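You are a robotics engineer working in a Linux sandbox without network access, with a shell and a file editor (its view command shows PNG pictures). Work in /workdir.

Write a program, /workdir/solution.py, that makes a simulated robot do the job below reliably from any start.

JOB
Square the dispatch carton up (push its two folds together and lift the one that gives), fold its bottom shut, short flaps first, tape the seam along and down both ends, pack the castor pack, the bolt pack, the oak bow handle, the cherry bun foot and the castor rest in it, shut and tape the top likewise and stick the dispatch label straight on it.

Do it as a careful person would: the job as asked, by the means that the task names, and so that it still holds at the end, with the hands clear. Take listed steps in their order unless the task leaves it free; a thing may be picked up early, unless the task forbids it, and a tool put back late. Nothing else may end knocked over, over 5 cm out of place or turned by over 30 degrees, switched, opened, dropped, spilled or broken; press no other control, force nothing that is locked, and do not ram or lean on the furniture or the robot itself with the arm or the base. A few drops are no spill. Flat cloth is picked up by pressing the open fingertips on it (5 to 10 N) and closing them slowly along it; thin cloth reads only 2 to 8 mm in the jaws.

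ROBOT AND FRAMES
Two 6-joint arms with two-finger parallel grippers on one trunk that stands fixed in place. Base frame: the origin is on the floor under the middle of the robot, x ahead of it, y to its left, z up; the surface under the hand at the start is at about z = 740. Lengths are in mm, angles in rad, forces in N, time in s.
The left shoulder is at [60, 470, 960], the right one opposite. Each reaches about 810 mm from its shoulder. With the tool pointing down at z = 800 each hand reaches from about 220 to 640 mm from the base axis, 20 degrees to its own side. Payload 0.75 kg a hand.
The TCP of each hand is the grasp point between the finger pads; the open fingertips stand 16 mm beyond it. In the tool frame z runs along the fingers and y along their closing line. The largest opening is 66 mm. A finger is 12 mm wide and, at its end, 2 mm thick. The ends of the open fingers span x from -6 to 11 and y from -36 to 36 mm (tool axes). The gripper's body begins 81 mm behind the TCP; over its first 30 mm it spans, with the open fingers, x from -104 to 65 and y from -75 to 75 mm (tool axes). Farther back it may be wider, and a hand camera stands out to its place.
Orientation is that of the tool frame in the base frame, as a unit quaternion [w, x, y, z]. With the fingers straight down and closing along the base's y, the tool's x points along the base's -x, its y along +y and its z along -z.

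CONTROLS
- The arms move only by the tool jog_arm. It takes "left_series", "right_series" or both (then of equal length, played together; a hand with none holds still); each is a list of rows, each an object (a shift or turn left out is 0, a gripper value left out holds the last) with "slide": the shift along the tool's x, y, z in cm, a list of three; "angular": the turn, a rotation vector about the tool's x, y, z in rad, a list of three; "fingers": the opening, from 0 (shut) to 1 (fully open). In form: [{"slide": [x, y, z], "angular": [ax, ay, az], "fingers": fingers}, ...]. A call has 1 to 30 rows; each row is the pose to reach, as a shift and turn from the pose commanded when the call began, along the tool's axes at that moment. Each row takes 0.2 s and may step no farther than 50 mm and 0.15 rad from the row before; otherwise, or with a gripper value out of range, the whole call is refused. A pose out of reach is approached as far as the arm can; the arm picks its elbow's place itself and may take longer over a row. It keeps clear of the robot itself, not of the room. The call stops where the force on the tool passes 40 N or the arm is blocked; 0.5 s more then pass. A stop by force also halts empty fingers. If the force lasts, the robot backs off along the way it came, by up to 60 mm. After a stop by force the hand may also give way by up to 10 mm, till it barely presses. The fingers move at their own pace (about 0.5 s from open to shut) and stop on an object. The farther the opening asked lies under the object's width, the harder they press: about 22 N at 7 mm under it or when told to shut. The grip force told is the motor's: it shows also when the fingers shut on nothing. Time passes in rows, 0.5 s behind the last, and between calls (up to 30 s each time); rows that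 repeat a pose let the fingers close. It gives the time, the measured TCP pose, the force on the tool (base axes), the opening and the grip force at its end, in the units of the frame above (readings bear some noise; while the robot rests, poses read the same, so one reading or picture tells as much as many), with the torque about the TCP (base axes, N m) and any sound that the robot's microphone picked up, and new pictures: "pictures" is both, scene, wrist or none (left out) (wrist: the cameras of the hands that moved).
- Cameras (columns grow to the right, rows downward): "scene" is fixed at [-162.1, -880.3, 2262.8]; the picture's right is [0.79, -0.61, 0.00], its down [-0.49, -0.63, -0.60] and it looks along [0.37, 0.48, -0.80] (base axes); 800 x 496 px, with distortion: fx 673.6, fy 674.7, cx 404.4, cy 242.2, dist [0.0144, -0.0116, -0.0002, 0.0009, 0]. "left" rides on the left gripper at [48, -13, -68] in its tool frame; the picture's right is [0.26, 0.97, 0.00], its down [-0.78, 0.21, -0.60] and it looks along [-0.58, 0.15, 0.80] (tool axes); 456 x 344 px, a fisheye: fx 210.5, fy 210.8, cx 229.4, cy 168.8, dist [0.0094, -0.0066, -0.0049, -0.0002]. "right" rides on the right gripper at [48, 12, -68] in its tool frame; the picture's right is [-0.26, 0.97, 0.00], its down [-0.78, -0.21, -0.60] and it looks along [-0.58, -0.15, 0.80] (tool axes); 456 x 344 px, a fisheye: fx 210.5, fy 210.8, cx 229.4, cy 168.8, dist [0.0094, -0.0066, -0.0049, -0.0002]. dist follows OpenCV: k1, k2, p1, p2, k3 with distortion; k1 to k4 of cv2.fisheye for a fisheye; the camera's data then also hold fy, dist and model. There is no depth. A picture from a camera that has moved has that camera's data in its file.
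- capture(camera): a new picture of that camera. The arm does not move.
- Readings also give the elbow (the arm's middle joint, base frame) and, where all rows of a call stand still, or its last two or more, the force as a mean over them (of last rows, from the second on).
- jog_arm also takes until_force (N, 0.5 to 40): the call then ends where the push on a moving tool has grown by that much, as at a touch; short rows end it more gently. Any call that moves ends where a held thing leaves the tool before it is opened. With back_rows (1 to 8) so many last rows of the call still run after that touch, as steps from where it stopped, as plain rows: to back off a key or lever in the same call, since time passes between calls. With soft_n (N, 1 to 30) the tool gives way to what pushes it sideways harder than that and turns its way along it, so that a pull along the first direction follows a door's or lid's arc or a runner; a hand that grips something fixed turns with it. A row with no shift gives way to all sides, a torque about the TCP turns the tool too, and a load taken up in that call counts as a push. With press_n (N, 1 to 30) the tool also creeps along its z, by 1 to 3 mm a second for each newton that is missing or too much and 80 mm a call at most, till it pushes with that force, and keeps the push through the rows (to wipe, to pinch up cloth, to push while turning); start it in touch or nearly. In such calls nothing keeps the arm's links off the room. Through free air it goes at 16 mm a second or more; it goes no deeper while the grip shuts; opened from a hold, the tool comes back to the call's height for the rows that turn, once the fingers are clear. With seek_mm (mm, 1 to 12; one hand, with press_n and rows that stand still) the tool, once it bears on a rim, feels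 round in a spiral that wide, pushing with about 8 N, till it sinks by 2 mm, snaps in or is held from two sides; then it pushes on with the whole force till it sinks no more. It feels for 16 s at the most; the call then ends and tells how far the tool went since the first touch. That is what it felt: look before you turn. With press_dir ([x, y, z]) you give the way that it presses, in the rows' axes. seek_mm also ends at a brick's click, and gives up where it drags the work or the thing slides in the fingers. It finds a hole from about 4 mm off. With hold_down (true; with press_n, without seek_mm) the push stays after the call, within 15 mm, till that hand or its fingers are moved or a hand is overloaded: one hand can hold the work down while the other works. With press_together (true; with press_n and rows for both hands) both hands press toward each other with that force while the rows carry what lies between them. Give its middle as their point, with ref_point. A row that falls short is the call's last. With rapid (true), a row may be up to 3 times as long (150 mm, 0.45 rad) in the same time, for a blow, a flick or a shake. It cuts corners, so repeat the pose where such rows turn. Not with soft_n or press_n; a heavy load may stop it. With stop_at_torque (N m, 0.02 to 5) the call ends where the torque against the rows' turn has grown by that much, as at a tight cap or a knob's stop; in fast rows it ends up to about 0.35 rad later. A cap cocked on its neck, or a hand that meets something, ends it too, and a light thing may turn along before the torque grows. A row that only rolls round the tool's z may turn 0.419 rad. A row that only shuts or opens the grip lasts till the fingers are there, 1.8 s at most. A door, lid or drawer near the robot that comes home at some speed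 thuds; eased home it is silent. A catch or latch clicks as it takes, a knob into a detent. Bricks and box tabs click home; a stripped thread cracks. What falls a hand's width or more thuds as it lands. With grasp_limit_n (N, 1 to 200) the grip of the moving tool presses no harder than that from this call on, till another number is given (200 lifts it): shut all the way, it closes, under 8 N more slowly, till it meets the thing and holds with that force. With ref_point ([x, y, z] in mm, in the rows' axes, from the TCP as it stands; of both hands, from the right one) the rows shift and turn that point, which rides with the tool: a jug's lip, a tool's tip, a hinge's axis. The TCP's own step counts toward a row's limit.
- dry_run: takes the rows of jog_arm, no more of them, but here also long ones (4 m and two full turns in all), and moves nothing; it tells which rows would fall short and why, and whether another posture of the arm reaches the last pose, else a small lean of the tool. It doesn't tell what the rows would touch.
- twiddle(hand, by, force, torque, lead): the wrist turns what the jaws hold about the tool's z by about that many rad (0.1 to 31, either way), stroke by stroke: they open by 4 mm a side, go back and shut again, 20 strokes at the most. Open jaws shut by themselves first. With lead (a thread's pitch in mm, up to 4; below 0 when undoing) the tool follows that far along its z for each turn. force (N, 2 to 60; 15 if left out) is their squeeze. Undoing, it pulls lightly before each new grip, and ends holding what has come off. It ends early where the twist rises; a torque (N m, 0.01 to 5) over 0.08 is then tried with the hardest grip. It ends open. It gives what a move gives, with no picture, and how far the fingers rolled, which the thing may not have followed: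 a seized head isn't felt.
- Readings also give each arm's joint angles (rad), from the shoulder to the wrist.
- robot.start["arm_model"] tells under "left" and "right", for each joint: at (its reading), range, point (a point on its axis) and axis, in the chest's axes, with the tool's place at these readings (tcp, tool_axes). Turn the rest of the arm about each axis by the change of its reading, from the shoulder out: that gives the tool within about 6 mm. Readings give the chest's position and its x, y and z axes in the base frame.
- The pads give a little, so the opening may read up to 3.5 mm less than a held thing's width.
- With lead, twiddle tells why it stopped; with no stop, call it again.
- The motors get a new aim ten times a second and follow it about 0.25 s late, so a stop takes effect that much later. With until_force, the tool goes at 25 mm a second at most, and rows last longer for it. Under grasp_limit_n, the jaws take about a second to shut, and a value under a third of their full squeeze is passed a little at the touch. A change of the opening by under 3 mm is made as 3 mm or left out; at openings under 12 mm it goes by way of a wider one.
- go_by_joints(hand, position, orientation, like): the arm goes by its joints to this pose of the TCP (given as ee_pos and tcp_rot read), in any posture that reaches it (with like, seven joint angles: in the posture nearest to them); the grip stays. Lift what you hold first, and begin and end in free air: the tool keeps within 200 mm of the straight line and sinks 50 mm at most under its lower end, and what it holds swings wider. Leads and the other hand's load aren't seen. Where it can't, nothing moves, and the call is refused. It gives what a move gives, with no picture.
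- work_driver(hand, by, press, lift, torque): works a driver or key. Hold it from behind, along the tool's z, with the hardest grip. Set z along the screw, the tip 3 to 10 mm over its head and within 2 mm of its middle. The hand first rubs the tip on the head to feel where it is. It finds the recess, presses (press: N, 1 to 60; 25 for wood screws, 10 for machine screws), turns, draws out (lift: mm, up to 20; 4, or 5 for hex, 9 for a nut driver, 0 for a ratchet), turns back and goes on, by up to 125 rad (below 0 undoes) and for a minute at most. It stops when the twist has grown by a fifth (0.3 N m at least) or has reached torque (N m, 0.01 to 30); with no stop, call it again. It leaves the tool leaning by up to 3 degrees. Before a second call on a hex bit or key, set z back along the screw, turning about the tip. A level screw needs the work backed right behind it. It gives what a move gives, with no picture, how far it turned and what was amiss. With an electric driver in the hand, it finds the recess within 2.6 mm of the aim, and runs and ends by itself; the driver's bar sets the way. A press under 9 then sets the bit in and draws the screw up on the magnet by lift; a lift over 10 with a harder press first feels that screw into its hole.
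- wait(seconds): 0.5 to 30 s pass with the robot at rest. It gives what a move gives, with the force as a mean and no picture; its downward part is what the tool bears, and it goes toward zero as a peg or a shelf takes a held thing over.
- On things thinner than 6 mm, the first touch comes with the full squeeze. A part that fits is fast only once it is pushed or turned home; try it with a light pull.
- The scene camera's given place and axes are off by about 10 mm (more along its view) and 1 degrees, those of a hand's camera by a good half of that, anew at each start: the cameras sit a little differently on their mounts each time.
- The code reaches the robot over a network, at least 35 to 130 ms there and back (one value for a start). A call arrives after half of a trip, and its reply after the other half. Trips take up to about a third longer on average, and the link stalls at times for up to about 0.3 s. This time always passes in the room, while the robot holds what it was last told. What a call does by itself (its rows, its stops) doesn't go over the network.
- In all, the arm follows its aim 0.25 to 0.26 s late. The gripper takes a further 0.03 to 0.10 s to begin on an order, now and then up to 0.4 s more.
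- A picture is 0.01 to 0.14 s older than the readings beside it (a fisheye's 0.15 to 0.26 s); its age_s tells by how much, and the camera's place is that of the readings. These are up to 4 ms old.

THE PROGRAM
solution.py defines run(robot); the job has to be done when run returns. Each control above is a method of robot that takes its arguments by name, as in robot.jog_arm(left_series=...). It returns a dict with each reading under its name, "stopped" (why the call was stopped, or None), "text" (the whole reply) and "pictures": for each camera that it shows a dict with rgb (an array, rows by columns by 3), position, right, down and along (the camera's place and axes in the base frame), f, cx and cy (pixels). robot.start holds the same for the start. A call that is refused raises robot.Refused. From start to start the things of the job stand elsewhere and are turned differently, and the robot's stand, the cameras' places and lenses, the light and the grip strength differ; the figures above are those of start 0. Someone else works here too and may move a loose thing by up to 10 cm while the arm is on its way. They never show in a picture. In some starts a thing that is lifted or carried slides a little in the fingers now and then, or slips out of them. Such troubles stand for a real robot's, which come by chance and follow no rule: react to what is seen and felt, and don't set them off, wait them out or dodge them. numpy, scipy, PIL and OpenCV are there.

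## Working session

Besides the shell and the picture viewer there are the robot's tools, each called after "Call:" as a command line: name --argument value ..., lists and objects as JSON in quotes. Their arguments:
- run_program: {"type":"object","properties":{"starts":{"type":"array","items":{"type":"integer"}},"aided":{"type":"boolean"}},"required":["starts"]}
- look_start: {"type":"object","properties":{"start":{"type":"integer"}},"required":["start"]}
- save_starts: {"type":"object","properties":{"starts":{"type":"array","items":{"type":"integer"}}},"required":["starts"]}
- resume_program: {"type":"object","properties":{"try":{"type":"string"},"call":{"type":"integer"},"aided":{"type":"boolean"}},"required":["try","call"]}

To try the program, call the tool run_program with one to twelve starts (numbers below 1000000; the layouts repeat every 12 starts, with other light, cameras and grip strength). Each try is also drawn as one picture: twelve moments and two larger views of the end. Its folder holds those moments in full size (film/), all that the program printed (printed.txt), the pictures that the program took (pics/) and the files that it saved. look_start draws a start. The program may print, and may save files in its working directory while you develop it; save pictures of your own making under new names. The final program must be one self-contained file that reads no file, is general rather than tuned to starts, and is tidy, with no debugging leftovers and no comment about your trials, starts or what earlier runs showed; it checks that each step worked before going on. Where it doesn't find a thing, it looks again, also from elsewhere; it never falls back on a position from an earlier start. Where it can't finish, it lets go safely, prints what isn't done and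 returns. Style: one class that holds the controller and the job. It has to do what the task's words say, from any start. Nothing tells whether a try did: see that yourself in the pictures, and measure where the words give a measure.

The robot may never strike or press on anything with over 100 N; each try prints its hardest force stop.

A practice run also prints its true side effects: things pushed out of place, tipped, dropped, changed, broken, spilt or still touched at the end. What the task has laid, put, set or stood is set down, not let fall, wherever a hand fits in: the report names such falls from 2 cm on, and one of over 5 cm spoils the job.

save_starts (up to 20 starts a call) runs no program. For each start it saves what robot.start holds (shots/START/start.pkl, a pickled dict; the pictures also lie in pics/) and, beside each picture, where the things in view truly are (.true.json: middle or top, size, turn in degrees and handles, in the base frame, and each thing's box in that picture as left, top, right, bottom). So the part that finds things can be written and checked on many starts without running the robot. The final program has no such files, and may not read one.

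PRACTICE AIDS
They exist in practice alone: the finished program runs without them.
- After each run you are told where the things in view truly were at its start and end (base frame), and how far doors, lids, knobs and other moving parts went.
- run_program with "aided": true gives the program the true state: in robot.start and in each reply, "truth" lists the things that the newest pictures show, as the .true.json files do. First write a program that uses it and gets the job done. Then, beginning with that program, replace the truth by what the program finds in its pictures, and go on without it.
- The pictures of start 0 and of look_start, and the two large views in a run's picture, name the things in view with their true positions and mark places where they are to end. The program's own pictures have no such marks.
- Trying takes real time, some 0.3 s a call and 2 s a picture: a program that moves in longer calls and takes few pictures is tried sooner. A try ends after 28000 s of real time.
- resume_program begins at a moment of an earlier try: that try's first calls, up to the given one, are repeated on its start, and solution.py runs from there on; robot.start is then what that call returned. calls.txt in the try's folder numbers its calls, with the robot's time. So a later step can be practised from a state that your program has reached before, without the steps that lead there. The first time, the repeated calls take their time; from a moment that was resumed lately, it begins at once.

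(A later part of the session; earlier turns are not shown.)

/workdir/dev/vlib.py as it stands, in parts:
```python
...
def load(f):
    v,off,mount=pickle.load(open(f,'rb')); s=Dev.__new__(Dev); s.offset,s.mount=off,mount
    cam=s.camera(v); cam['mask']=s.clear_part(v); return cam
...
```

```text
truly, at the start (base frame, mm): dispatch carton middle [491.0, 16.0, 742.0], turned -111.0 degrees; castor pack middle [647.0, 286.0, 757.0], turned -155.0 degrees; dispatch carton inside top [449.0, 32.0, 828.0], turned -111.0 degrees; bolt pack middle [469.0, 291.0, 755.0], turned 47.0 degrees; oak bow handle middle [533.0, 409.0, 755.0], turned 169.0 degrees; cherry bun foot middle [372.0, 220.0, 759.0], turned -95.0 degrees; castor rest middle [377.0, 318.0, 749.0], turned 26.0 degrees; dispatch label middle [580.0, -527.0, 815.0], turned -94.0 degrees; dispatch carton back bottom flap middle [342.0, -108.0, 752.0], turned to 0.0 degrees (shut 90.0, open 0.0); dispatch carton back wall middle [429.0, -142.0, 752.0], turned to 178.0 degrees (shut 90.0, open 0.0); dispatch carton front bottom flap middle [403.0, 50.0, 742.0], turned to 0.0 degrees (shut 90.0, open 0.0); dispatch carton left bottom flap middle [420.0, 81.0, 749.0], turned to 0.0 degrees (shut 90.0, open 0.0); dispatch carton back top flap middle [517.0, -176.0, 752.0], turned to 0.0 degrees (shut 90.0, open 0.0); dispatch carton left wall middle [503.0, 49.0, 749.0], turned to 2.0 degrees (shut 90.0, open 0.0); dispatch carton front top flap middle [578.0, -18.0, 742.0], turned to 0.0 degrees (shut 90.0, open 0.0); dispatch carton left top flap middle [587.0, 16.0, 749.0], turned to 0.0 degrees (shut 90.0, open 0.0)
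truly, at the end (base frame, mm): dispatch carton middle [478.0, -4.0, 792.0], turned -44.0 degrees; dispatch label middle [388.0, -99.0, 845.0], turned 46.0 degrees; dispatch carton back top flap middle [389.0, -100.0, 843.0], turned to 90.2 degrees (shut 90.0, open 0.0); dispatch carton left top flap middle [362.0, -12.0, 839.0], turned to 89.9 degrees (shut 90.0, open 0.0); dispatch carton front top flap middle [448.0, -35.0, 843.0], turned to 90.2 degrees (shut 90.0, open 0.0); dispatch carton right top flap middle [474.0, -123.0, 839.0], turned to 89.9 degrees (shut 90.0, open 0.0); dispatch carton back wall middle [358.0, -131.0, 792.0], turned to 90.9 degrees (shut 90.0, open 0.0); dispatch carton left wall middle [331.0, 17.0, 792.0], turned to 89.1 degrees (shut 90.0, open 0.0); dispatch carton right wall middle [505.0, -152.0, 792.0], turned to 89.1 degrees (shut 90.0, open 0.0); red tape gun middle [572.0, -371.0, 769.0], turned -3.0 degrees
truly, parts that move: dispatch carton back bottom flap turns from 90 (shut) to 0 (open) degrees: 0 at the start, -1.5 to 90.3 on the way, 90 at the end; dispatch carton back wall turns from 90 (shut) to 0 (open) degrees: 178 at the start, 45 to 178 on the way, 90.9 at the end; dispatch carton front bottom flap turns from 90 (shut) to 0 (open) degrees: 0 at the start, -1.4 to 90.3 on the way, 90 at the end; dispatch carton left bottom flap turns from 90 (shut) to 0 (open) degrees: 0 at the start, 0 to 148.4 on the way, 89.7 at the end; dispatch carton back top flap turns from 90 (shut) to 0 (open) degrees: 0 at the start, -1.5 to 90.3 on the way, 90.2 at the end; dispatch carton left wall turns from 90 (shut) to 0 (open) degrees: 2 at the start, 2 to 135 on the way, 89.1 at the end; dispatch carton front top flap turns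 from 90 (shut) to 0 (open) degrees: 0 at the start, -0.1 to 90.3 on the way, 90.2 at the end; dispatch carton left top flap turns from 90 (shut) to 0 (open) degrees: 0 at the start, 0 to 147.1 on the way, 89.9 at the end
The carton is packed, taped and labelled.

start 64: the program ran to its end; ended at 760 s after 386 calls; force stops 0; side effects: none; picture: runs/097_start64/film.png
truly, at the start (base frame, mm): dispatch carton middle [408.0, 36.0, 742.0], turned -96.0 degrees; castor pack middle [517.0, 269.0, 757.0], turned 110.0 degrees; dispatch carton inside top [363.0, 40.0, 828.0], turned -96.0 degrees; bolt pack middle [626.0, 336.0, 755.0], turned -111.0 degrees; oak bow handle middle [408.0, 376.0, 755.0], turned 41.0 degrees; cherry bun foot middle [358.0, 230.0, 759.0], turned 155.0 degrees; castor rest middle [265.0, 303.0, 749.0], turned -136.0 degrees; dispatch label middle [411.0, -520.0, 815.0], turned -85.0 degrees; dispatch carton back bottom flap middle [297.0, -123.0, 752.0], turned to 0.0 degrees (shut 90.0, open 0.0); dispatch carton front bottom flap middle [314.0, 46.0, 742.0], turned to 0.0 degrees (shut 90.0, open 0.0); dispatch carton left bottom flap middle [322.0, 80.0, 749.0], turned to 0.0 degrees (shut 90.0, open 0.0); dispatch carton back wall middle [390.0, -133.0, 752.0], turned to 178.0 degrees (shut 90.0, open 0.0); dispatch carton left wall middle [411.0, 71.0, 749.0], turned to 2.0 degrees (shut 90.0, open 0.0); dispatch carton back top flap middle [483.0, -143.0, 752.0], turned to 0.0 degrees (shut 90.0, open 0.0); dispatch carton front top flap middle [501.0, 26.0, 742.0], turned to 0.0 degrees (shut 90.0, open 0.0); dispatch carton left top flap middle [501.0, 61.0, 749.0], turned to 0.0 degrees (shut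 90.0, open 0.0)
truly, at the end (base frame, mm): dispatch carton middle [486.0, -21.0, 792.0], turned -44.0 degrees; dispatch label middle [390.0, -111.0, 845.0], turned 45.0 degrees; dispatch carton left top flap middle [366.0, -28.0, 839.0], turned to 90.0 degrees (shut 90.0, open 0.0); dispatch carton back top flap middle [392.0, -111.0, 843.0], turned to 90.2 degrees (shut 90.0, open 0.0); dispatch carton front top flap middle [456.0, -52.0, 843.0], turned to 90.2 degrees (shut 90.0, open 0.0); dispatch carton right top flap middle [482.0, -135.0, 839.0], turned to 90.0 degrees (shut 90.0, open 0.0); dispatch carton back wall middle [362.0, -143.0, 792.0], turned to 88.2 degrees (shut 90.0, open 0.0); dispatch carton left wall middle [336.0, 2.0, 792.0], turned to 91.8 degrees (shut 90.0, open 0.0); dispatch carton right wall middle [512.0, -166.0, 792.0], turned to 91.8 degrees (shut 90.0, open 0.0); red tape gun middle [423.0, -348.0, 769.0], turned -2.0 degrees; label feeder middle [438.0, -517.0, 777.0], turned -85.0 degrees; leaflet middle [735.0, -101.0, 873.0], turned -90.0 degrees
truly, parts that move: dispatch carton back bottom flap turns from 90 (shut) to 0 (open) degrees: 0 at the start, -1.5 to 90.3 on the way, 90 at the end; dispatch carton front bottom flap turns from 90 (shut) to 0 (open) degrees: 0 at the start, -1.4 to 90.3 on the way, 90 at the end; dispatch carton left bottom flap turns from 90 (shut) to 0 (open) degrees: 0 at the start, 0 to 147.8 on the way, 89.7 at the end; dispatch carton back wall turns from 90 (shut) to 0 (open) degrees: 178 at the start, 45 to 178 on the way, 88.2 at the end; dispatch carton left wall turns from 90 (shut) to 0 (open) degrees: 2 at the start, 2 to 135 on the way, 91.8 at the end; dispatch carton back top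 flap turns from 90 (shut) to 0 (open) degrees: 0 at the start, -2.5 to 90.3 on the way, 90.2 at the end; dispatch carton front top flap turns from 90 (shut) to 0 (open) degrees: 0 at the start, 0 to 90.3 on the way, 90.2 at the end; dispatch carton left top flap turns from 90 (shut) to 0 (open) degrees: 0 at the start, 0 to 147.1 on the way, 90 at the end
The carton is packed, taped and labelled.

start 65: the program ran to its end; ended at 792 s after 404 calls; force stops 0; side effects: none; picture: runs/097_start65/film.png
truly, at the start (base frame, mm): dispatch carton middle [445.0, 53.0, 742.0], turned -92.0 degrees; castor pack middle [416.0, 231.0, 757.0], turned 28.0 degrees; dispatch carton inside top [401.0, 55.0, 828.0], turned -92.0 degrees; bolt pack middle [571.0, 263.0, 755.0], turned 15.0 degrees; oak bow handle middle [515.0, 415.0, 755.0], turned -36.0 degrees; cherry bun foot middle [645.0, 377.0, 759.0], turned -87.0 degrees; castor rest middle [375.0, 312.0, 749.0], turned -89.0 degrees; dispatch label middle [630.0, -521.0, 815.0], turned -92.0 degrees; dispatch carton back bottom flap middle [344.0, -113.0, 752.0], turned to 0.0 degrees (shut 90.0, open 0.0); dispatch carton left bottom flap middle [357.0, 92.0, 749.0], turned to 0.0 degrees (shut 90.0, open 0.0); dispatch carton front bottom flap middle [352.0, 57.0, 742.0], turned to 0.0 degrees (shut 90.0, open 0.0); dispatch carton left wall middle [447.0, 88.0, 749.0], turned to 2.0 degrees (shut 90.0, open 0.0); dispatch carton back wall middle [438.0, -117.0, 752.0], turned to 178.0 degrees (shut 90.0, open 0.0); dispatch carton left top flap middle [537.0, 84.0, 749.0], turned to 0.0 degrees (shut 90.0, open 0.0); dispatch carton back top flap middle [532.0, -121.0, 752.0],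 turned to 0.0 degrees (shut 90.0, open 0.0); dispatch carton front top flap middle [539.0, 49.0, 742.0], turned to 0.0 degrees (shut 90.0, open 0.0)
truly, at the end (base frame, mm): dispatch carton middle [478.0, -22.0, 792.0], turned -42.0 degrees; dispatch label middle [387.0, -117.0, 845.0], turned 47.0 degrees; dispatch carton left top flap middle [362.0, -33.0, 839.0], turned to 89.9 degrees (shut 90.0, open 0.0); dispatch carton back top flap middle [391.0, -119.0, 843.0], turned to 90.2 degrees (shut 90.0, open 0.0); dispatch carton front top flap middle [449.0, -54.0, 843.0], turned to 89.7 degrees (shut 90.0, open 0.0); dispatch carton right top flap middle [478.0, -140.0, 839.0], turned to 89.9 degrees (shut 90.0, open 0.0); dispatch carton back wall middle [362.0, -151.0, 792.0], turned to 90.6 degrees (shut 90.0, open 0.0); dispatch carton left wall middle [330.0, -5.0, 792.0], turned to 89.4 degrees (shut 90.0, open 0.0); dispatch carton right wall middle [510.0, -168.0, 792.0], turned to 89.4 degrees (shut 90.0, open 0.0); red tape gun middle [508.0, -320.0, 769.0], turned 3.0 degrees
truly, parts that move: dispatch carton back bottom flap turns from 90 (shut) to 0 (open) degrees: 0 at the start, -0.6 to 90.3 on the way, 90 at the end; dispatch carton left bottom flap turns from 90 (shut) to 0 (open) degrees: 0 at the start, 0 to 147.9 on the way, 89.7 at the end; dispatch carton front bottom flap turns from 90 (shut) to 0 (open) degrees: 0 at the start, -1 to 90.3 on the way, 90 at the end; dispatch carton left wall turns from 90 (shut) to 0 (open) degrees: 2 at the start, 2 to 135 on the way, 89.4 at the end; dispatch carton back wall turns from 90 (shut) to 0 (open) degrees: 178 at the start, 45 to 178 on the way, 90.6 at the end; dispatch carton left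 top flap turns from 90 (shut) to 0 (open) degrees: 0 at the start, 0 to 147.1 on the way, 89.9 at the end; dispatch carton back top flap turns from 90 (shut) to 0 (open) degrees: 0 at the start, -1.5 to 90.3 on the way, 90.2 at the end; dispatch carton front top flap turns from 90 (shut) to 0 (open) degrees: 0 at the start, 0 to 90.3 on the way, 89.7 at the end
The carton is packed, taped and labelled.

start 66: the program ran to its end; ended at 785 s after 401 calls; force stops 0; side effects: none; picture: runs/097_start66/film.png
truly, at the start (base frame, mm): castor pack middle [709.0, 243.0, 757.0], turned -111.0 degrees; dispatch carton inside top [445.0, 40.0, 828.0], turned -90.0 degrees; bolt pack middle [554.0, 308.0, 755.0], turned 55.0 degrees; oak bow handle middle [440.0, 267.0, 755.0], turned -149.0 degrees; cherry bun foot middle [407.0, 397.0, 759.0], turned -148.0 degrees; castor rest middle [327.0, 278.0, 749.0], turned -41.0 degrees; dispatch label middle [575.0, -490.0, 815.0], turned -90.0 degrees; dispatch carton front bottom flap middle [396.0, 40.0, 742.0], turned to 0.0 degrees (shut 90.0, open 0.0); dispatch carton back bottom flap middle [396.0, -130.0, 752.0], turned to 0.0 degrees (shut 90.0, open 0.0); dispatch carton left bottom flap middle [400.0, 75.0, 749.0], turned to 0.0 degrees (shut 90.0, open 0.0); dispatch carton right bottom flap middle [400.0, -165.0, 745.0], turned to -0.0 degrees (shut 90.0, open 0.0); dispatch carton back wall middle [490.0, -130.0, 752.0], turned to 178.0 degrees (shut 90.0, open 0.0); dispatch carton left wall middle [490.0, 75.0, 749.0], turned to 2.0 degrees (shut 90.0, open 0.0); dispatch carton right wall middle [490.0, -165.0, 745.0], turned to 2.0 degrees (shut 90.0, open 0.0); dispatch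 carton front top flap middle [584.0, 40.0, 742.0], turned to 0.0 degrees (shut 90.0, open 0.0); dispatch carton back top flap middle [584.0, -130.0, 752.0], turned to 0.0 degrees (shut 90.0, open 0.0)
truly, at the end (base frame, mm): dispatch carton middle [479.0, -27.0, 792.0], turned -45.0 degrees; dispatch label middle [389.0, -120.0, 845.0], turned 46.0 degrees; dispatch carton left top flap middle [365.0, -35.0, 839.0], turned to 89.9 degrees (shut 90.0, open 0.0); dispatch carton front top flap middle [449.0, -58.0, 843.0], turned to 90.2 degrees (shut 90.0, open 0.0); dispatch carton back top flap middle [392.0, -124.0, 843.0], turned to 90.2 degrees (shut 90.0, open 0.0); dispatch carton right top flap middle [475.0, -147.0, 839.0], turned to 89.9 degrees (shut 90.0, open 0.0); dispatch carton back wall middle [361.0, -155.0, 792.0], turned to 92.0 degrees (shut 90.0, open 0.0); dispatch carton left wall middle [333.0, -6.0, 792.0], turned to 88.0 degrees (shut 90.0, open 0.0); dispatch carton right wall middle [507.0, -177.0, 792.0], turned to 88.0 degrees (shut 90.0, open 0.0); red tape gun middle [502.0, -346.0, 769.0], turned 0.0 degrees; label feeder middle [601.0, -490.0, 777.0], turned -90.0 degrees
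truly, parts that move: dispatch carton front bottom flap turns from 90 (shut) to 0 (open) degrees: 0 at the start, -0.4 to 90.3 on the way, 90 at the end; dispatch carton back bottom flap turns from 90 (shut) to 0 (open) degrees: 0 at the start, 0 to 90.3 on the way, 90 at the end; dispatch carton left bottom flap turns from 90 (shut) to 0 (open) degrees: 0 at the start, 0 to 147.5 on the way, 89.7 at the end; dispatch carton right bottom flap turns from 90 (shut) to 0 (open) degrees: -0 at the start, -0 to 147.2 on the way, 89.7 at the end; dispatch carton back wall turns from 90 (shut) to 0 (open) degrees: 178 at the start, 45 to 178 on the way, 92 at the end; dispatch carton left wall turns from 90 (shut) to 0 (open) degrees: 2 at the start, 2 to 135 on the way, 88 at the end; dispatch carton right wall turns from 90 (shut) to 0 (open) degrees: 2 at the start, 2 to 135 on the way, 88 at the end; dispatch carton front top flap turns from 90 (shut) to 0 (open) degrees: 0 at the start, 0 to 90.3 on the way, 90.2 at the end
The carton is packed, taped and labelled.

start 67: the program ran to its end; ended at 743 s after 389 calls; force stops 0; side effects: none; picture: runs/097_start67/film.png
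truly, at the start (base frame, mm): dispatch carton middle [386.0, 64.0, 742.0], turned -89.0 degrees; castor pack middle [464.0, 357.0, 757.0], turned 163.0 degrees; dispatch carton inside top [342.0, 64.0, 828.0], turned -89.0 degrees; bolt pack middle [363.0, 249.0, 755.0], turned 115.0 degrees; oak bow handle middle [298.0, 413.0, 755.0], turned -171.0 degrees; cherry bun foot middle [489.0, 244.0, 759.0], turned -170.0 degrees; castor rest middle [571.0, 243.0, 749.0], turned 67.0 degrees; dispatch label middle [606.0, -395.0, 815.0], turned -95.0 degrees; dispatch carton back wall middle [389.0, -105.0, 752.0], turned to 178.0 degrees (shut 90.0, open 0.0); dispatch carton back bottom flap middle [295.0, -107.0, 752.0], turned to 0.0 degrees (shut 90.0, open 0.0); dispatch carton front bottom flap middle [292.0, 63.0, 742.0], turned to 0.0 degrees (shut 90.0, open 0.0); dispatch carton left wall middle [386.0, 100.0, 749.0], turned to 2.0 degrees (shut 90.0, open 0.0); dispatch carton left bottom flap middle [296.0, 98.0, 749.0], turned to 0.0 degrees (shut 90.0, open 0.0); dispatch carton back top flap middle [482.0, -104.0, 752.0], turned to 0.0 degrees (shut 90.0, open 0.0); dispatch carton front top flap middle [480.0, 66.0, 742.0], turned to 0.0 degrees (shut 90.0, open 0.0); dispatch carton left top flap middle [476.0, 101.0, 749.0], turned to 0.0 degrees (shut 90.0, open 0.0)
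truly, at the end (base frame, mm): dispatch carton middle [479.0, -4.0, 792.0], turned -45.0 degrees; dispatch label middle [387.0, -98.0, 845.0], turned 46.0 degrees; dispatch carton back top flap middle [389.0, -99.0, 843.0], turned to 90.2 degrees (shut 90.0, open 0.0); dispatch carton left top flap middle [363.0, -11.0, 839.0], turned to 89.9 degrees (shut 90.0, open 0.0); dispatch carton front top flap middle [449.0, -35.0, 843.0], turned to 90.2 degrees (shut 90.0, open 0.0); dispatch carton right top flap middle [474.0, -122.0, 839.0], turned to 89.9 degrees (shut 90.0, open 0.0); dispatch carton back wall middle [358.0, -129.0, 792.0], turned to 90.8 degrees (shut 90.0, open 0.0); dispatch carton left wall middle [332.0, 19.0, 792.0], turned to 89.2 degrees (shut 90.0, open 0.0); dispatch carton right wall middle [505.0, -153.0, 792.0], turned to 89.2 degrees (shut 90.0, open 0.0); red tape gun middle [402.0, -323.0, 769.0], turned -8.0 degrees; label feeder middle [632.0, -397.0, 777.0], turned -95.0 degrees; leaflet middle [766.0, -96.0, 873.0], turned -89.0 degrees
truly, parts that move: dispatch carton back wall turns from 90 (shut) to 0 (open) degrees: 178 at the start, 45 to 178 on the way, 90.8 at the end; dispatch carton back bottom flap turns from 90 (shut) to 0 (open) degrees: 0 at the start, 0 to 90.3 on the way, 90 at the end; dispatch carton front bottom flap turns from 90 (shut) to 0 (open) degrees: 0 at the start, -0.7 to 90.3 on the way, 90 at the end; dispatch carton left wall turns from 90 (shut) to 0 (open) degrees: 2 at the start, 2 to 135 on the way, 89.2 at the end; dispatch carton left bottom flap turns from 90 (shut) to 0 (open) degrees: 0 at the start, 0 to 148.5 on the way, 89.7 at the end; dispatch carton back top flap turns from 90 (shut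) to 0 (open) degrees: 0 at the start, -1.5 to 90.3 on the way, 90.2 at the end; dispatch carton front top flap turns from 90 (shut) to 0 (open) degrees: 0 at the start, -0.2 to 90.3 on the way, 90.2 at the end; dispatch carton left top flap turns from 90 (shut) to 0 (open) degrees: 0 at the start, 0 to 147.1 on the way, 89.9 at the end
The carton is packed, taped and labelled.

start 68: the program ran to its end; ended at 794 s after 415 calls; force stops 0; side effects: none; picture: runs/097_start68/film.png
truly, at the start (base frame, mm): castor pack middle [655.0, 288.0, 757.0], turned 87.0 degrees; dispatch carton inside top [396.0, 31.0, 828.0], turned -77.0 degrees; bolt pack middle [538.0, 231.0, 755.0], turned -165.0 degrees; oak bow handle middle [416.0, 266.0, 755.0], turned 16.0 degrees; cherry bun foot middle [507.0, 446.0, 759.0], turned 22.0 degrees; castor rest middle [401.0, 347.0, 749.0], turned -48.0 degrees; dispatch label middle [547.0, -513.0, 815.0], turned -88.0 degrees; dispatch carton back bottom flap middle [387.0, -146.0, 752.0], turned to 0.0 degrees (shut 90.0, open 0.0); dispatch carton front bottom flap middle [348.0, 20.0, 742.0], turned to 0.0 degrees (shut 90.0, open 0.0); dispatch carton left bottom flap middle [344.0, 55.0, 749.0], turned to 0.0 degrees (shut 90.0, open 0.0); dispatch carton right bottom flap middle [398.0, -179.0, 745.0], turned to -0.0 degrees (shut 90.0, open 0.0); dispatch carton back wall middle [478.0, -124.0, 752.0], turned to 178.0 degrees (shut 90.0, open 0.0); dispatch carton left wall middle [432.0, 75.0, 749.0], turned to 2.0 degrees (shut 90.0, open 0.0); dispatch carton right wall middle [486.0, -159.0, 745.0], turned to 2.0 degrees (shut 90.0, open 0.0); dispatch carton back top flap middle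 [569.0, -103.0, 752.0], turned to 0.0 degrees (shut 90.0, open 0.0); dispatch carton front top flap middle [531.0, 62.0, 742.0], turned to 0.0 degrees (shut 90.0, open 0.0)
truly, at the end (base frame, mm): dispatch carton middle [476.0, -2.0, 792.0], turned -44.0 degrees; dispatch label middle [382.0, -94.0, 845.0], turned 46.0 degrees; dispatch carton back top flap middle [385.0, -95.0, 843.0], turned to 90.2 degrees (shut 90.0, open 0.0); dispatch carton left top flap middle [359.0, -9.0, 839.0], turned to 89.9 degrees (shut 90.0, open 0.0); dispatch carton front top flap middle [446.0, -33.0, 843.0], turned to 90.2 degrees (shut 90.0, open 0.0); dispatch carton right top flap middle [472.0, -119.0, 839.0], turned to 89.9 degrees (shut 90.0, open 0.0); dispatch carton back wall middle [354.0, -126.0, 792.0], turned to 89.9 degrees (shut 90.0, open 0.0); dispatch carton left wall middle [328.0, 21.0, 792.0], turned to 90.1 degrees (shut 90.0, open 0.0); dispatch carton right wall middle [502.0, -149.0, 792.0], turned to 90.1 degrees (shut 90.0, open 0.0); red tape gun middle [555.0, -340.0, 769.0], turned -3.0 degrees; label feeder middle [573.0, -512.0, 777.0], turned -88.0 degrees
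truly, parts that move: dispatch carton back bottom flap turns from 90 (shut) to 0 (open) degrees: 0 at the start, 0 to 90.3 on the way, 90 at the end; dispatch carton front bottom flap turns from 90 (shut) to 0 (open) degrees: 0 at the start, -0.3 to 90.3 on the way, 90 at the end; dispatch carton left bottom flap turns from 90 (shut) to 0 (open) degrees: 0 at the start, 0 to 147.8 on the way, 89.7 at the end; dispatch carton right bottom flap turns from 90 (shut) to 0 (open) degrees: -0 at the start, -0.6 to 147.2 on the way, 89.7 at the end; dispatch carton back wall turns from 90 (shut) to 0 (open) degrees: 178 at the start, 45.4 to 178 on the way, 89.9 at the end; dispatch carton left wall turns from 90 (shut) to 0 (open) degrees: 2 at the start, 2 to 134.6 on the way, 90.1 at the end; dispatch carton right wall turns from 90 (shut) to 0 (open) degrees: 2 at the start, 2 to 134.6 on the way, 90.1 at the end; dispatch carton back top flap turns from 90 (shut) to 0 (open) degrees: 0 at the start, -1.5 to 90.3 on the way, 90.2 at the end
The carton is packed, taped and labelled.

start 69: the program ran to its end; ended at 846 s after 452 calls; force stops 0; side effects: none; picture: runs/097_start69/film.png
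truly, at the start (base frame, mm): castor pack middle [703.0, 250.0, 757.0], turned 24.0 degrees; dispatch carton inside top [444.0, 72.0, 828.0], turned -92.0 degrees; bolt pack middle [426.0, 306.0, 755.0], turned 176.0 degrees; oak bow handle middle [503.0, 432.0, 755.0], turned -30.0 degrees; cherry bun foot middle [686.0, 160.0, 759.0], turned 110.0 degrees; castor rest middle [582.0, 293.0, 749.0], turned 8.0 degrees; dispatch label middle [739.0, -459.0, 815.0], turned -74.0 degrees; dispatch carton back bottom flap middle [389.0, -96.0, 752.0], turned to 0.0 degrees (shut 90.0, open 0.0); dispatch carton right bottom flap middle [392.0, -132.0, 745.0], turned to -0.0 degrees (shut 90.0, open 0.0); dispatch carton back wall middle [483.0, -99.0, 752.0], turned to 178.0 degrees (shut 90.0, open 0.0); dispatch carton front bottom flap middle [395.0, 74.0, 742.0], turned to 0.0 degrees (shut 90.0, open 0.0); dispatch carton right wall middle [482.0, -134.0, 745.0], turned to 2.0 degrees (shut 90.0, open 0.0); dispatch carton left bottom flap middle [400.0, 108.0, 749.0], turned to 0.0 degrees (shut 90.0, open 0.0); dispatch carton left wall middle [489.0, 106.0, 749.0], turned to 2.0 degrees (shut 90.0, open 0.0); dispatch carton back top flap middle [577.0, -102.0, 752.0], turned to 0.0 degrees (shut 90.0, open 0.0); dispatch carton right top flap middle [572.0, -137.0, 745.0], turned to -0.0 degrees (shut 90.0, open 0.0)
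truly, at the end (base frame, mm): dispatch carton middle [489.0, -3.0, 792.0], turned -44.0 degrees; dispatch label middle [402.0, -99.0, 845.0], turned 47.0 degrees; dispatch carton back top flap middle [403.0, -101.0, 843.0], turned to 90.2 degrees (shut 90.0, open 0.0); dispatch carton left top flap middle [375.0, -13.0, 839.0], turned to 89.9 degrees (shut 90.0, open 0.0); dispatch carton front top flap middle [460.0, -35.0, 843.0], turned to 90.2 degrees (shut 90.0, open 0.0); dispatch carton right top flap middle [487.0, -123.0, 839.0], turned to 89.9 degrees (shut 90.0, open 0.0); dispatch carton back wall middle [373.0, -132.0, 792.0], turned to 91.6 degrees (shut 90.0, open 0.0); dispatch carton left wall middle [343.0, 16.0, 792.0], turned to 88.4 degrees (shut 90.0, open 0.0); dispatch carton right wall middle [519.0, -152.0, 792.0], turned to 88.4 degrees (shut 90.0, open 0.0); red tape gun middle [674.0, -283.0, 769.0], turned -1.0 degrees
truly, parts that move: dispatch carton back bottom flap turns from 90 (shut) to 0 (open) degrees: 0 at the start, 0 to 90.3 on the way, 90 at the end; dispatch carton right bottom flap turns from 90 (shut) to 0 (open) degrees: -0 at the start, -0 to 147.3 on the way, 89.7 at the end; dispatch carton back wall turns from 90 (shut) to 0 (open) degrees: 178 at the start, 45 to 178 on the way, 91.6 at the end; dispatch carton front bottom flap turns from 90 (shut) to 0 (open) degrees: 0 at the start, -0.1 to 90.3 on the way, 90 at the end; dispatch carton right wall turns from 90 (shut) to 0 (open) degrees: 2 at the start, 2 to 135 on the way, 88.4 at the end; dispatch carton left bottom flap turns from 90 (shut) to 0 (open) degrees: 0 at the start, 0 to 147.7 on the way, 89.7 at the end; dispatch carton left wall turns from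 90 (shut) to 0 (open) degrees: 2 at the start, 2 to 135 on the way, 88.4 at the end; dispatch carton back top flap turns from 90 (shut) to 0 (open) degrees: 0 at the start, -1.5 to 90.3 on the way, 90.2 at the end
The carton is packed, taped and labelled.

start 70: the program ran to its end; ended at 785 s after 390 calls; force stops 0; side effects: none; picture: runs/097_start70/film.png
truly, at the start (base frame, mm): dispatch carton middle [440.0, 40.0, 742.0], turned -90.0 degrees; castor pack middle [640.0, 226.0, 757.0], turned 125.0 degrees; dispatch carton inside top [395.0, 40.0, 828.0], turned -90.0 degrees; bolt pack middle [482.0, 369.0, 755.0], turned -172.0 degrees; oak bow handle middle [429.0, 223.0, 755.0], turned -171.0 degrees; cherry bun foot middle [325.0, 225.0, 759.0], turned -90.0 degrees; castor rest middle [356.0, 353.0, 749.0], turned -173.0 degrees; dispatch label middle [525.0, -490.0, 815.0], turned -90.0 degrees; dispatch carton back bottom flap middle [346.0, -130.0, 752.0], turned to 0.0 degrees (shut 90.0, open 0.0); dispatch carton back wall middle [440.0, -130.0, 752.0], turned to 178.0 degrees (shut 90.0, open 0.0); dispatch carton front bottom flap middle [346.0, 40.0, 742.0], turned to 0.0 degrees (shut 90.0, open 0.0); dispatch carton left bottom flap middle [350.0, 75.0, 749.0], turned to 0.0 degrees (shut 90.0, open 0.0); dispatch carton left wall middle [440.0, 75.0, 749.0], turned to 2.0 degrees (shut 90.0, open 0.0); dispatch carton back top flap middle [534.0, -130.0, 752.0], turned to 0.0 degrees (shut 90.0, open 0.0); dispatch carton front top flap middle [534.0, 40.0, 742.0], turned to 0.0 degrees (shut 90.0, open 0.0); dispatch carton left top flap middle [530.0, 75.0, 749.0], turned to 0.0 degrees (shut 90.0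, open 0.0)
truly, at the end (base frame, mm): dispatch carton middle [478.0, -23.0, 792.0], turned -44.0 degrees; dispatch label middle [385.0, -116.0, 845.0], turned 47.0 degrees; dispatch carton left top flap middle [358.0, -31.0, 839.0], turned to 89.9 degrees (shut 90.0, open 0.0); dispatch carton back top flap middle [384.0, -114.0, 843.0], turned to 90.2 degrees (shut 90.0, open 0.0); dispatch carton front top flap middle [448.0, -55.0, 843.0], turned to 90.2 degrees (shut 90.0, open 0.0); dispatch carton right top flap middle [474.0, -138.0, 839.0], turned to 89.9 degrees (shut 90.0, open 0.0); dispatch carton back wall middle [354.0, -145.0, 792.0], turned to 88.2 degrees (shut 90.0, open 0.0); dispatch carton left wall middle [328.0, 0.0, 792.0], turned to 91.8 degrees (shut 90.0, open 0.0); dispatch carton right wall middle [504.0, -169.0, 792.0], turned to 91.8 degrees (shut 90.0, open 0.0); red tape gun middle [450.0, -353.0, 769.0], turned -4.0 degrees; label feeder middle [551.0, -490.0, 777.0], turned -90.0 degrees; leaflet middle [799.0, -50.0, 873.0], turned -90.0 degrees
truly, parts that move: dispatch carton back bottom flap turns from 90 (shut) to 0 (open) degrees: 0 at the start, -1.5 to 90.3 on the way, 90 at the end; dispatch carton back wall turns from 90 (shut) to 0 (open) degrees: 178 at the start, 45 to 178 on the way, 88.2 at the end; dispatch carton front bottom flap turns from 90 (shut) to 0 (open) degrees: 0 at the start, -1.4 to 90.3 on the way, 90 at the end; dispatch carton left bottom flap turns from 90 (shut) to 0 (open) degrees: 0 at the start, 0 to 147.9 on the way, 89.8 at the end; dispatch carton left wall turns from 90 (shut) to 0 (open) degrees: 2 at the start, 2 to 135 on the way, 91.8 at the end; dispatch carton back top flap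 turns from 90 (shut) to 0 (open) degrees: 0 at the start, -1.4 to 90.3 on the way, 90.2 at the end; dispatch carton front top flap turns from 90 (shut) to 0 (open) degrees: 0 at the start, 0 to 90.3 on the way, 90.2 at the end; dispatch carton left top flap turns from 90 (shut) to 0 (open) degrees: 0 at the start, 0 to 147 on the way, 89.9 at the end
The carton is packed, taped and labelled.

start 71: the program ran to its end; ended at 1064 s after 555 calls; force stops 0; side effects: spares bolts was dropped, not set down; spares castors was dropped, not set down; picture: runs/097_start71/film.png
truly, at the start (base frame, mm): castor pack middle [684.0, 342.0, 757.0], turned -152.0 degrees; dispatch carton inside top [430.0, 19.0, 828.0], turned -102.0 degrees; bolt pack middle [466.0, 283.0, 755.0], turned -44.0 degrees; oak bow handle middle [673.0, 146.0, 755.0], turned -48.0 degrees; cherry bun foot middle [538.0, 418.0, 759.0], turned 165.0 degrees; castor rest middle [366.0, 281.0, 749.0], turned -48.0 degrees; dispatch label middle [444.0, -547.0, 815.0], turned -63.0 degrees; dispatch carton back bottom flap middle [347.0, -138.0, 752.0], turned to 0.0 degrees (shut 90.0, open 0.0); dispatch carton right bottom flap middle [344.0, -173.0, 745.0], turned to -0.0 degrees (shut 90.0, open 0.0); dispatch carton back wall middle [439.0, -157.0, 752.0], turned to 178.0 degrees (shut 90.0, open 0.0); dispatch carton front bottom flap middle [382.0, 29.0, 742.0], turned to 0.0 degrees (shut 90.0, open 0.0); dispatch carton right wall middle [432.0, -191.0, 745.0], turned to 2.0 degrees (shut 90.0, open 0.0); dispatch carton left bottom flap middle [393.0, 62.0, 749.0], turned to 0.0 degrees (shut 90.0, open 0.0); dispatch carton left wall middle [481.0,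 44.0, 749.0], turned to 2.0 degrees (shut 90.0, open 0.0); dispatch carton back top flap middle [531.0, -176.0, 752.0], turned to 0.0 degrees (shut 90.0, open 0.0); dispatch carton right top flap middle [520.0, -210.0, 745.0], turned to -0.0 degrees (shut 90.0, open 0.0)
truly, at the end (base frame, mm): dispatch carton middle [489.0, -8.0, 792.0], turned -45.0 degrees; dispatch label middle [393.0, -96.0, 845.0], turned 45.0 degrees; dispatch carton back top flap middle [394.0, -98.0, 843.0], turned to 90.2 degrees (shut 90.0, open 0.0); dispatch carton left top flap middle [370.0, -13.0, 839.0], turned to 89.9 degrees (shut 90.0, open 0.0); dispatch carton front top flap middle [458.0, -39.0, 843.0], turned to 90.2 degrees (shut 90.0, open 0.0); dispatch carton right top flap middle [482.0, -123.0, 839.0], turned to 89.9 degrees (shut 90.0, open 0.0); dispatch carton back wall middle [364.0, -129.0, 792.0], turned to 89.1 degrees (shut 90.0, open 0.0); dispatch carton left wall middle [340.0, 18.0, 792.0], turned to 90.9 degrees (shut 90.0, open 0.0); dispatch carton right wall middle [512.0, -155.0, 792.0], turned to 90.9 degrees (shut 90.0, open 0.0); red tape gun middle [569.0, -338.0, 769.0], turned -9.0 degrees; label feeder middle [468.0, -536.0, 777.0], turned -62.0 degrees
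truly, parts that move: dispatch carton back bottom flap turns from 90 (shut) to 0 (open) degrees: 0 at the start, 0 to 90.3 on the way, 90 at the end; dispatch carton right bottom flap turns from 90 (shut) to 0 (open) degrees: -0 at the start, -0 to 147.4 on the way, 89.7 at the end; dispatch carton back wall turns from 90 (shut) to 0 (open) degrees: 178 at the start, 45 to 178 on the way, 89.1 at the end; dispatch carton front bottom flap turns from 90 (shut) to 0 (open) degrees: 0 at the start, -0.3 to 90.3 on the way, 90 at the end; dispatch carton right wall turns from 90 (shut) to 0 (open) degrees: 2 at the start, 2 to 135 on the way, 90.9 at the end; dispatch carton left bottom flap turns from 90 (shut) to 0 (open) degrees: 0 at the start, 0 to 147.5 on the way, 89.7 at the end; dispatch carton left wall turns from 90 (shut) to 0 (open) degrees: 2 at the start, 2 to 135 on the way, 90.9 at the end; dispatch carton back top flap turns from 90 (shut) to 0 (open) degrees: 0 at the start, -1.5 to 90.3 on the way, 90.2 at the end
The carton is packed, taped and labelled.
```

```bash
cd /workdir && for d in runs/097_start*; do echo "== $d"; grep -E '!!|MOVED|Trace|thud|stopped' $d/log.txt | cut -c1-170; grep glow $d/log.txt | python3 -c "
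import sys,re
print('   glow min',[min(float(x) for x in re.findall(r'-?\d+\.?',l)) for l in sys.stdin],end=' ')"; grep -c nan $d/log.txt; done
```

```text
== runs/097_start60
  !! the castor rest is not where it was
  MOVED 369 red tape gun [545.0, -317.0, 769.0] [530.0, -304.0, 769.0]
   glow min [28.0, 28.0] 0
== runs/097_start61
  MOVED 27 carton [424.0, 24.0, 742.0] [423.0, 46.0, 742.0]
   glow min [27.0, 25.0] 0
== runs/097_start62
  !! the oak bow handle was not gripped properly
   glow min [26.0, 26.0] 0
== runs/097_start63
  !! lay_tape the tape was not cut
   glow min [22.0, 22.0] 0
== runs/097_start64
   glow min [17.0, 26.0] 0
== runs/097_start65
  !! the bolt pack was not gripped properly
   glow min [27.0, 24.0] 0
== runs/097_start66
  >> 250 stopped in row 4 (left hand): the held thing left the tool; the commanded pose is now the measured one
  !! a move ended early: stopped in row 4 (left hand): the held thing left the tool; the commanded pose is now the measured one
   glow min [31.0, 21.0] 0
== runs/097_start67
   glow min [22.0, 27.0] 0
== runs/097_start68
  !! the cherry bun foot was not gripped properly
   glow min [29.0, 26.0] 0
== runs/097_start69
  !! lay_tape the tape gun sits badly in the hand
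  MOVED 241 bolt pack [424.0, 306.0, 814.0] [426.0, 309.0, 868.0]
  MOVED 242 bolt pack [426.0, 309.0, 868.0] [427.0, 309.0, 786.0]
  MOVED 243 bolt pack [427.0, 309.0, 786.0] [427.0, 310.0, 755.0]
  >> 243 heard: thud | stopped in row 1 (left hand): the held thing left the tool; the commanded pose is now the measured one
  !! a move ended early: stopped in row 1 (left hand): the held thing left the tool; the commanded pose is now the measured one
   glow min [29.0, 26.0] 0
== runs/097_start70
   glow min [21.0, 25.0] 0
== runs/097_start71
  !! lay_tape the tape was not cut
  >> 260 stopped in row 11 (left hand): the held thing left the tool; the commanded pose is now the measured one
  !! a move ended early: stopped in row 11 (left hand): the held thing left the tool; the commanded pose is now the measured one
  !! the cherry bun foot was not gripped properly
  !! bare
   glow min [32.0, -3.0, 26.0] 0
```

```bash
cd /workdir && cat runs/097_start71/printed.txt | tail -5; awk '/turn_over|\] tumble/{c++} c>=3' runs/097_start71/log.txt | grep -v -E "in hand|view|^[0-9]+ (\(|measured)" | cut -c1-220 | sed -n 1,70p
```

```text
The carton is packed, taped and labelled.
[246] tumble t=453.4 C[486, -10, 792] y-89 t90 a=91 rbo=90 
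   item 252 castor p [674.8 344.   28.9] q0.90 err [-9.2  2. ] 0.9
   grip 48.0 6.3 [ 4.2 -2.3  2.2]
   fit 257 [393.5 -10.8  91.9  -0. ] q0.84 err [-5.5 -0.8  0.9]
  >> 260 stopped in row 11 (left hand): the held thing left the tool; the commanded pose is now the measured one
  !! a move ended early: stopped in row 11 (left hand): the held thing left the tool; the commanded pose is now the measured one
   fit 266 [394.9  -9.5  91.5   1.4] q0.87 err [-6.1 -0.5  0.5] [-0.3  0.7 -0.3] [ 1.  -0.5 -0.3]
   item 280 bolt pac [459.1 283.3 136.7] q0.90 err [-6.9  0.3] 0.7
   grip 47.7 7.3 [ 0.7 -1.4 -0. ]
   fit 285 [396.   -9.9  91.1  -0.3] q0.82 err [-5.  -0.9  0.1]
   down [ 1.6 -9.2 24.8]
292 bolt pack pc [9, -37, 23] y1 t177 | pb [0, -2, 213] y2 t10
pull oak bow handle False 28 0.0 45
   item 301 oak bow  [643.  160.7 150.8] q0.64 err [ 8.  -6.3] 0.8
pull oak bow handle False 20 0.0 25
   item 310 oak bow  [605.1 184.  152.1] q0.87 err [-8.9  3. ] 0.1
   item 312 oak bow  [607.9 182.2 151.9] q0.86 err [-6.1  1.2] -0.1
   grip 15.6 6.4 [ 3.3 -0.3  2.4]
   fit 317 [392.8 -13.   91.3  -0.2] q0.90 err [-8.2 -2.   1.3]
   down [ 4.8 -6.8 41.4]
323 oak bow handle pc [9, -36, 23] y4 t177 | pb [-3, 42, 29] y-22 t90 | ho [-8, 68, 42] y0 t104
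   item 325 cherry b [530.5 418.7  -0. ] q0.90 err [-7.5  0.7] 15.0
   grip 0.0 0.0 [ 3.4 -2.1 -0.3]
  !! the cherry bun foot was not gripped properly
   fit 334 [397.2 -16.8  90.7   1. ] q0.91 err [-8.3 -0.3  0.7] [-0.8  0.6 -0.7] [ 0.1 -0.4  0.7]
   item 340 cherry b [539.6 319.9   0. ] q0.90 err [-7.4  0.9] 16.0
   grip 52.8 6.6 [2.2 1.7 0.5]
   fit 345 [397.6 -16.9  91.4   1. ] q0.93 err [-7.9 -0.4  1.4]
   down [ 0.5 -1.8  1.1]
351 cherry bun foot pc [8, -36, 23] y4 t177 | pb [-2, 42, 30] y-22 t95 | ho [-19, 68, 14] y-1 t90 | fc [-10, 1, 50] y11 t35
   item 353 castor r [357.2 279.8  -0. ] q0.90 err [-8.8 -1.2] 48.0
   grip 48.9 6.4 [-1.3  1.5 -0.7]
   fit 358 [394.7 -16.6  91.2   1. ] q0.94 err [-7.8 -0.6  1.2]
   down [-2.6  3.   1.1]
364 castor rest pc [7, -38, 23] y5 t177 | pb [-3, 42, 29] y-22 t91 | ho [-19, 68, 14] y-1 t90 | fc [-22, 8, 30] y-31 t94 | rc [69, 5, 17] y-8 t0
   fit 368 [394.2 -16.4  90.6   1. ] q0.91 err [-8.3 -0.4  0.6] [-1.   0.6 -0.7] [ 0.4 -0.2  0.7]
[368] pack t=730.9 C[489, -18, 792] y-90 t90 a=91 rbo=90 
[371] 140 depth -42 t=747.8 C[488, -19, 792] y-90 t90 a=91 babo=90 fbo=90 lbo=90 lt=147 rbo=90 rt=147 
   fit 375 [393.6 -17.2  90.4   1. ] q0.78 err [-7.4 -0.7  0.4] [-0.3  0.3 -0.4] [-0.6 -0.3  0.4]
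[375] fold_short_flaps t=754.5 C[488, -19, 792] y-90 t90 a=91 lbo=90 lt=88 rt=88 
   fit 384 [419.6 -80.3 135.9   1.4] q0.84 err [-7.4  0.7  0.9] [-1.1  1.3  0.3] [ 0.1 -0.7 -0.4]
[384] shift t=774.6 C[490, -21, 792] y-45 t90 a=91 lbo=90 lt=88 rt=88 
[393] flat 4 t=788.4 C[484, -22, 792] y-44 t90 a=91 bat=2 fbo=90 ft=90 lbo=90 lt=90 rt=90 
[400] flat 1 t=798.3 C[484, -22, 792] y-44 t90 a=91 babo=90 bat=90 fbo=90 ft=90 lt=90 rt=90 
   fit 405 [415.4 -82.6 136.1  -0.2] q0.81 err [-7.6  0.4  0.1] [0.  0.1 0. ] [ 0.  -0.2 -0.1]
   fit 405 [415.7 -83.  136.4   0.6] q0.49 err [-7.3  0.   0.4] [ 0.  -0.2  0.1] [ 0.5  0.2 -0.3]
[405] fold_long_flaps t=808.1 C[484, -22, 792] y-44 t90 a=91 bat=51 ft=53 lbo=90 lt=88 rt=88 
   find tape gun [ 512.3 -340.7   -8.4] 0.9933774834437086
   near [-1.6  0.3  0.4] 0.9935483870967742
   near [-0.3 -0.1  0.2] 0.8823529411764706
   fit 417 [414.6 -81.7 136.5  -0.2] q0.94 err [-9.   2.9  0.5]
   astride 4
  >> 424 heard: rip
  >> 426 heard: snap, rip
  >> 429 heard: rip, rip
  >> 433 heard: rip
  >> 435 heard: rip, rip
  >> 440 heard: rip, snap, rip
  >> 441 heard: rip, snap
   fit 454 [417.3 -84.9 136.2   0.7] q0.75 err [-7.7  0.6  0.2] [ 0.7 -0.3  0.3] [-0.4  0.  -0.3]
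   fit 454 [417.1 -84.3 136.2   0.5] q0.56 err [-7.9  1.2  0.2] [ 0.8 -0.8  0.2] [-0.1  0.2 -0.3]
   glow [29. 29. 38. 35. 34. 33. 29. 34. 36. 35. 33. -2. -3. -3. 33. 31. 32.]
  !! bare
   find tape gun [ 517.3 -344.2   -8.4] 0.9933774834437086
   near [-0.6  0.9  0.3] 1.0
   near [-0.5  0.5  0. ] 0.8840579710144928
   fit 471 [418.3 -86.1 136.4   0.7] q0.89 err [-7.3  0.5  0.4]
   astride 4
  >> 478 heard: rip
  >> 479 heard: rip, snap, rip
```

View /workdir/runs/097_start71/film.png

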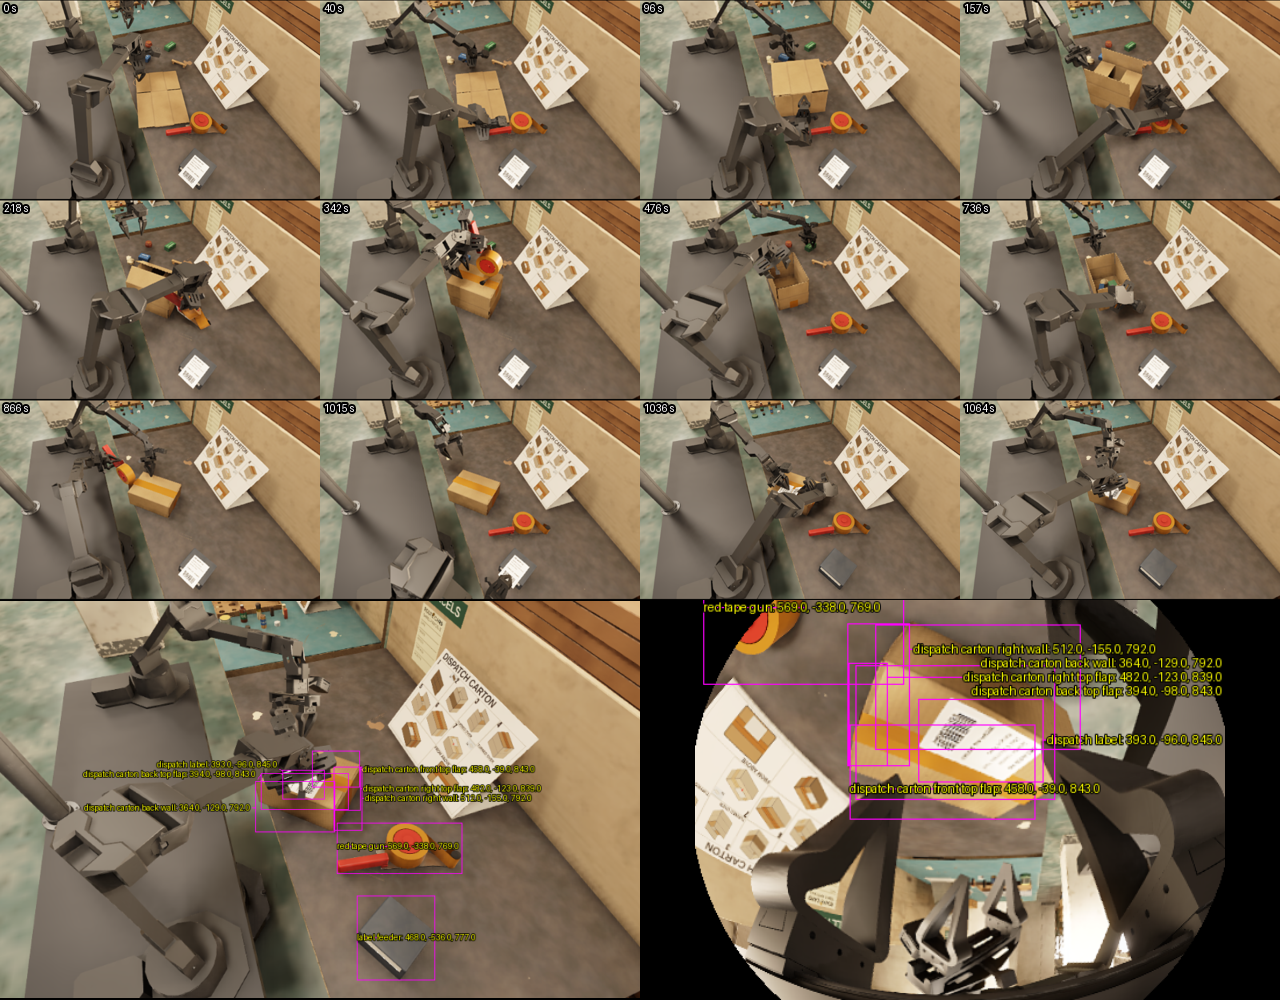

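```bash
cd /workdir && cat dev/rec.py; cat > /tmp/r.py <<'E'
import pickle,sys,numpy as np
np.set_printoptions(precision=0,suppress=True)
r=pickle.load(open(sys.argv[1]+'/rec.pkl','rb')); name=sys.argv[4]
for k in range(int(sys.argv[2]),int(sys.argv[3])+1):
    x=r[k-1]; t=[t for t in x.get('truth',[]) if name in t['name']]
    print(k,x.get('t'),x.get('left_ee_pos'),x.get('left_grip_width'),x.get('left_finger_force'),x.get('left_force'),t and (t[0]['centre'],t[0]['yaw'],t[0]['tilt']),(x['stopped'] or '')[:40],x.get('heard') or '')
E
python3 /tmp/r.py runs/097_start71 252 262 "castor pack"; grep -n "^\s*2\(5[5-9]\|60\)" runs/097_start71/calls.txt | cut -c1-200; grep -B6 "held thing" runs/097_start66/log.txt | cut -c1-150| head -8; python3 /tmp/r.py runs/097_start66 246 251 "castor pack"
```

```text
"""rec.py RUN from to : readings per call"""
import sys,pickle,numpy as np
np.set_printoptions(precision=0,suppress=True)
r=pickle.load(open(sys.argv[1]+'/rec.pkl','rb')); a,b=int(sys.argv[2]),int(sys.argv[3])
for i,x in list(enumerate(r))[a:b]:
    o=f"{i} t={x.get('t')} "
    for h in('left','right'):
        if h+'_ee_pos' in x:
            o+=f"{h[0]} {np.array(x[h+'_ee_pos'])} F{np.array(x[h+'_force'])} "
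            if 'cmd' in x: o+=f"e{np.array(x[h+'_ee_pos'])-x['cmd'][h][0]} "
    for t in x.get('truth') or []:
        if t['name']=='dispatch carton': o+=f"C{t['centre']} {t['yaw']} {t['tilt']} "
        if t['name'].endswith('left wall'): o+=f"a={t['now']} {t['centre']}"
    print(o)
252 None None None None None ([684.0, 342.0, 757.0], -152.0, 0)  
253 472.9 [683.1, 336.8, 771.5] 65.7 0.1 [-4.8, 2.0, 0.4] ([684.0, 342.0, 757.0], -152.0, 0)  
254 475.9 [685.3, 336.1, 771.7] 48.0 6.3 [-4.1, 0.7, 1.9] ([686.0, 339.0, 757.0], -151.0, 0)  
255 477.3 [679.1, 337.5, 821.2] 47.7 7.1 [0.0, 0.8, -3.2] ([679.0, 340.0, 806.0], -151.0, 1)  
256 479.6 [538.4, 369.7, 991.4] 47.7 6.8 [3.4, -0.5, -0.7] ([539.0, 370.0, 977.0], -151.0, 1)  
257 None None None None None ([538.0, 370.0, 976.0], -151.0, 1)  
258 483.8 [395.9, -12.2, 992.9] 47.7 6.7 [-3.5, 4.1, -1.4] ([399.0, -6.0, 981.0], 92.0, 17)  
259 486.2 [436.0, -22.0, 878.3] 47.7 6.5 [0.1, 0.1, -0.2] ([450.0, -8.0, 863.0], 92.0, 40)  
260 489.5 [435.1, -25.4, 783.9] 44.7 6.2 [-0.7, 0.1, 1.3] ([449.0, -10.0, 773.0], 91.0, 28) stopped in row 11 (left hand): the held  
261 493.7 [436.4, -16.0, 1113.6] 44.7 6.9 [-1.5, 1.9, -2.6] ([446.0, -5.0, 1100.0], 90.0, 29)  
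262 494.5 [436.1, -16.4, 1112.8] 44.7 7.3 [-2.8, 4.6, -3.1] ([445.0, -5.0, 1099.0], 90.0, 29)  
255:255 477.3 s jog_arm
256:256 479.6 s jog_arm
257:257 479.8 s capture
258:258 483.8 s jog_arm
259:259 486.2 s jog_arm
260:260 489.5 s jog_arm
   grip 52.7 5.5 [-2.2  0.  -0.6]
   fit 239 [395.7 -12.   89.7  -1.5] q0.96 err [-6.3  1.5  1.7]
   down [-1.4  2.3  0.1]
245 cherry bun foot pc [-3, -62, 24] y-1 t0 | pb [-8, -12, 21] y-5 t3 | ho [3, 37, 15] y1 t90 | fc [4, -11, 54] y-46 t3
   item 247 castor r [317.5 280.5   0. ] q0.90 err [-9.5  2.5] 41.0
   grip 48.2 8.1 [-3.1  2.9 -1.7]
  >> 250 stopped in row 4 (left hand): the held thing left the tool; the commanded pose is now the measured one
  !! a move ended early: stopped in row 4 (left hand): the held thing left the tool; the commanded pose is now the measured one
246 501.1 [341.0, 254.2, 828.6] 64.6 0.1 [0.5, -0.1, 1.1] ([464.0, -19.0, 764.0], 87.0, 0)  
247 None None None None None ([464.0, -19.0, 764.0], 87.0, 0)  
248 503.2 [324.3, 273.8, 757.4] 64.6 0.1 [0.2, -1.4, 0.9] ([464.0, -19.0, 764.0], 87.0, 0)  
249 506.2 [323.3, 274.8, 756.1] 48.2 8.1 [0.0, -0.2, 3.9] ([464.0, -19.0, 764.0], 87.0, 0)  
250 508.0 [328.2, 271.1, 820.0] 36.7 0.1 [-0.4, 1.1, -1.9] ([464.0, -19.0, 764.0], 87.0, 0) stopped in row 4 (left hand): the held t 
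251 511.8 [329.4, 268.8, 1098.1] 0.0 22.3 [-2.3, 1.2, -1.4] ([464.0, -19.0, 764.0], 87.0, 0)  
```

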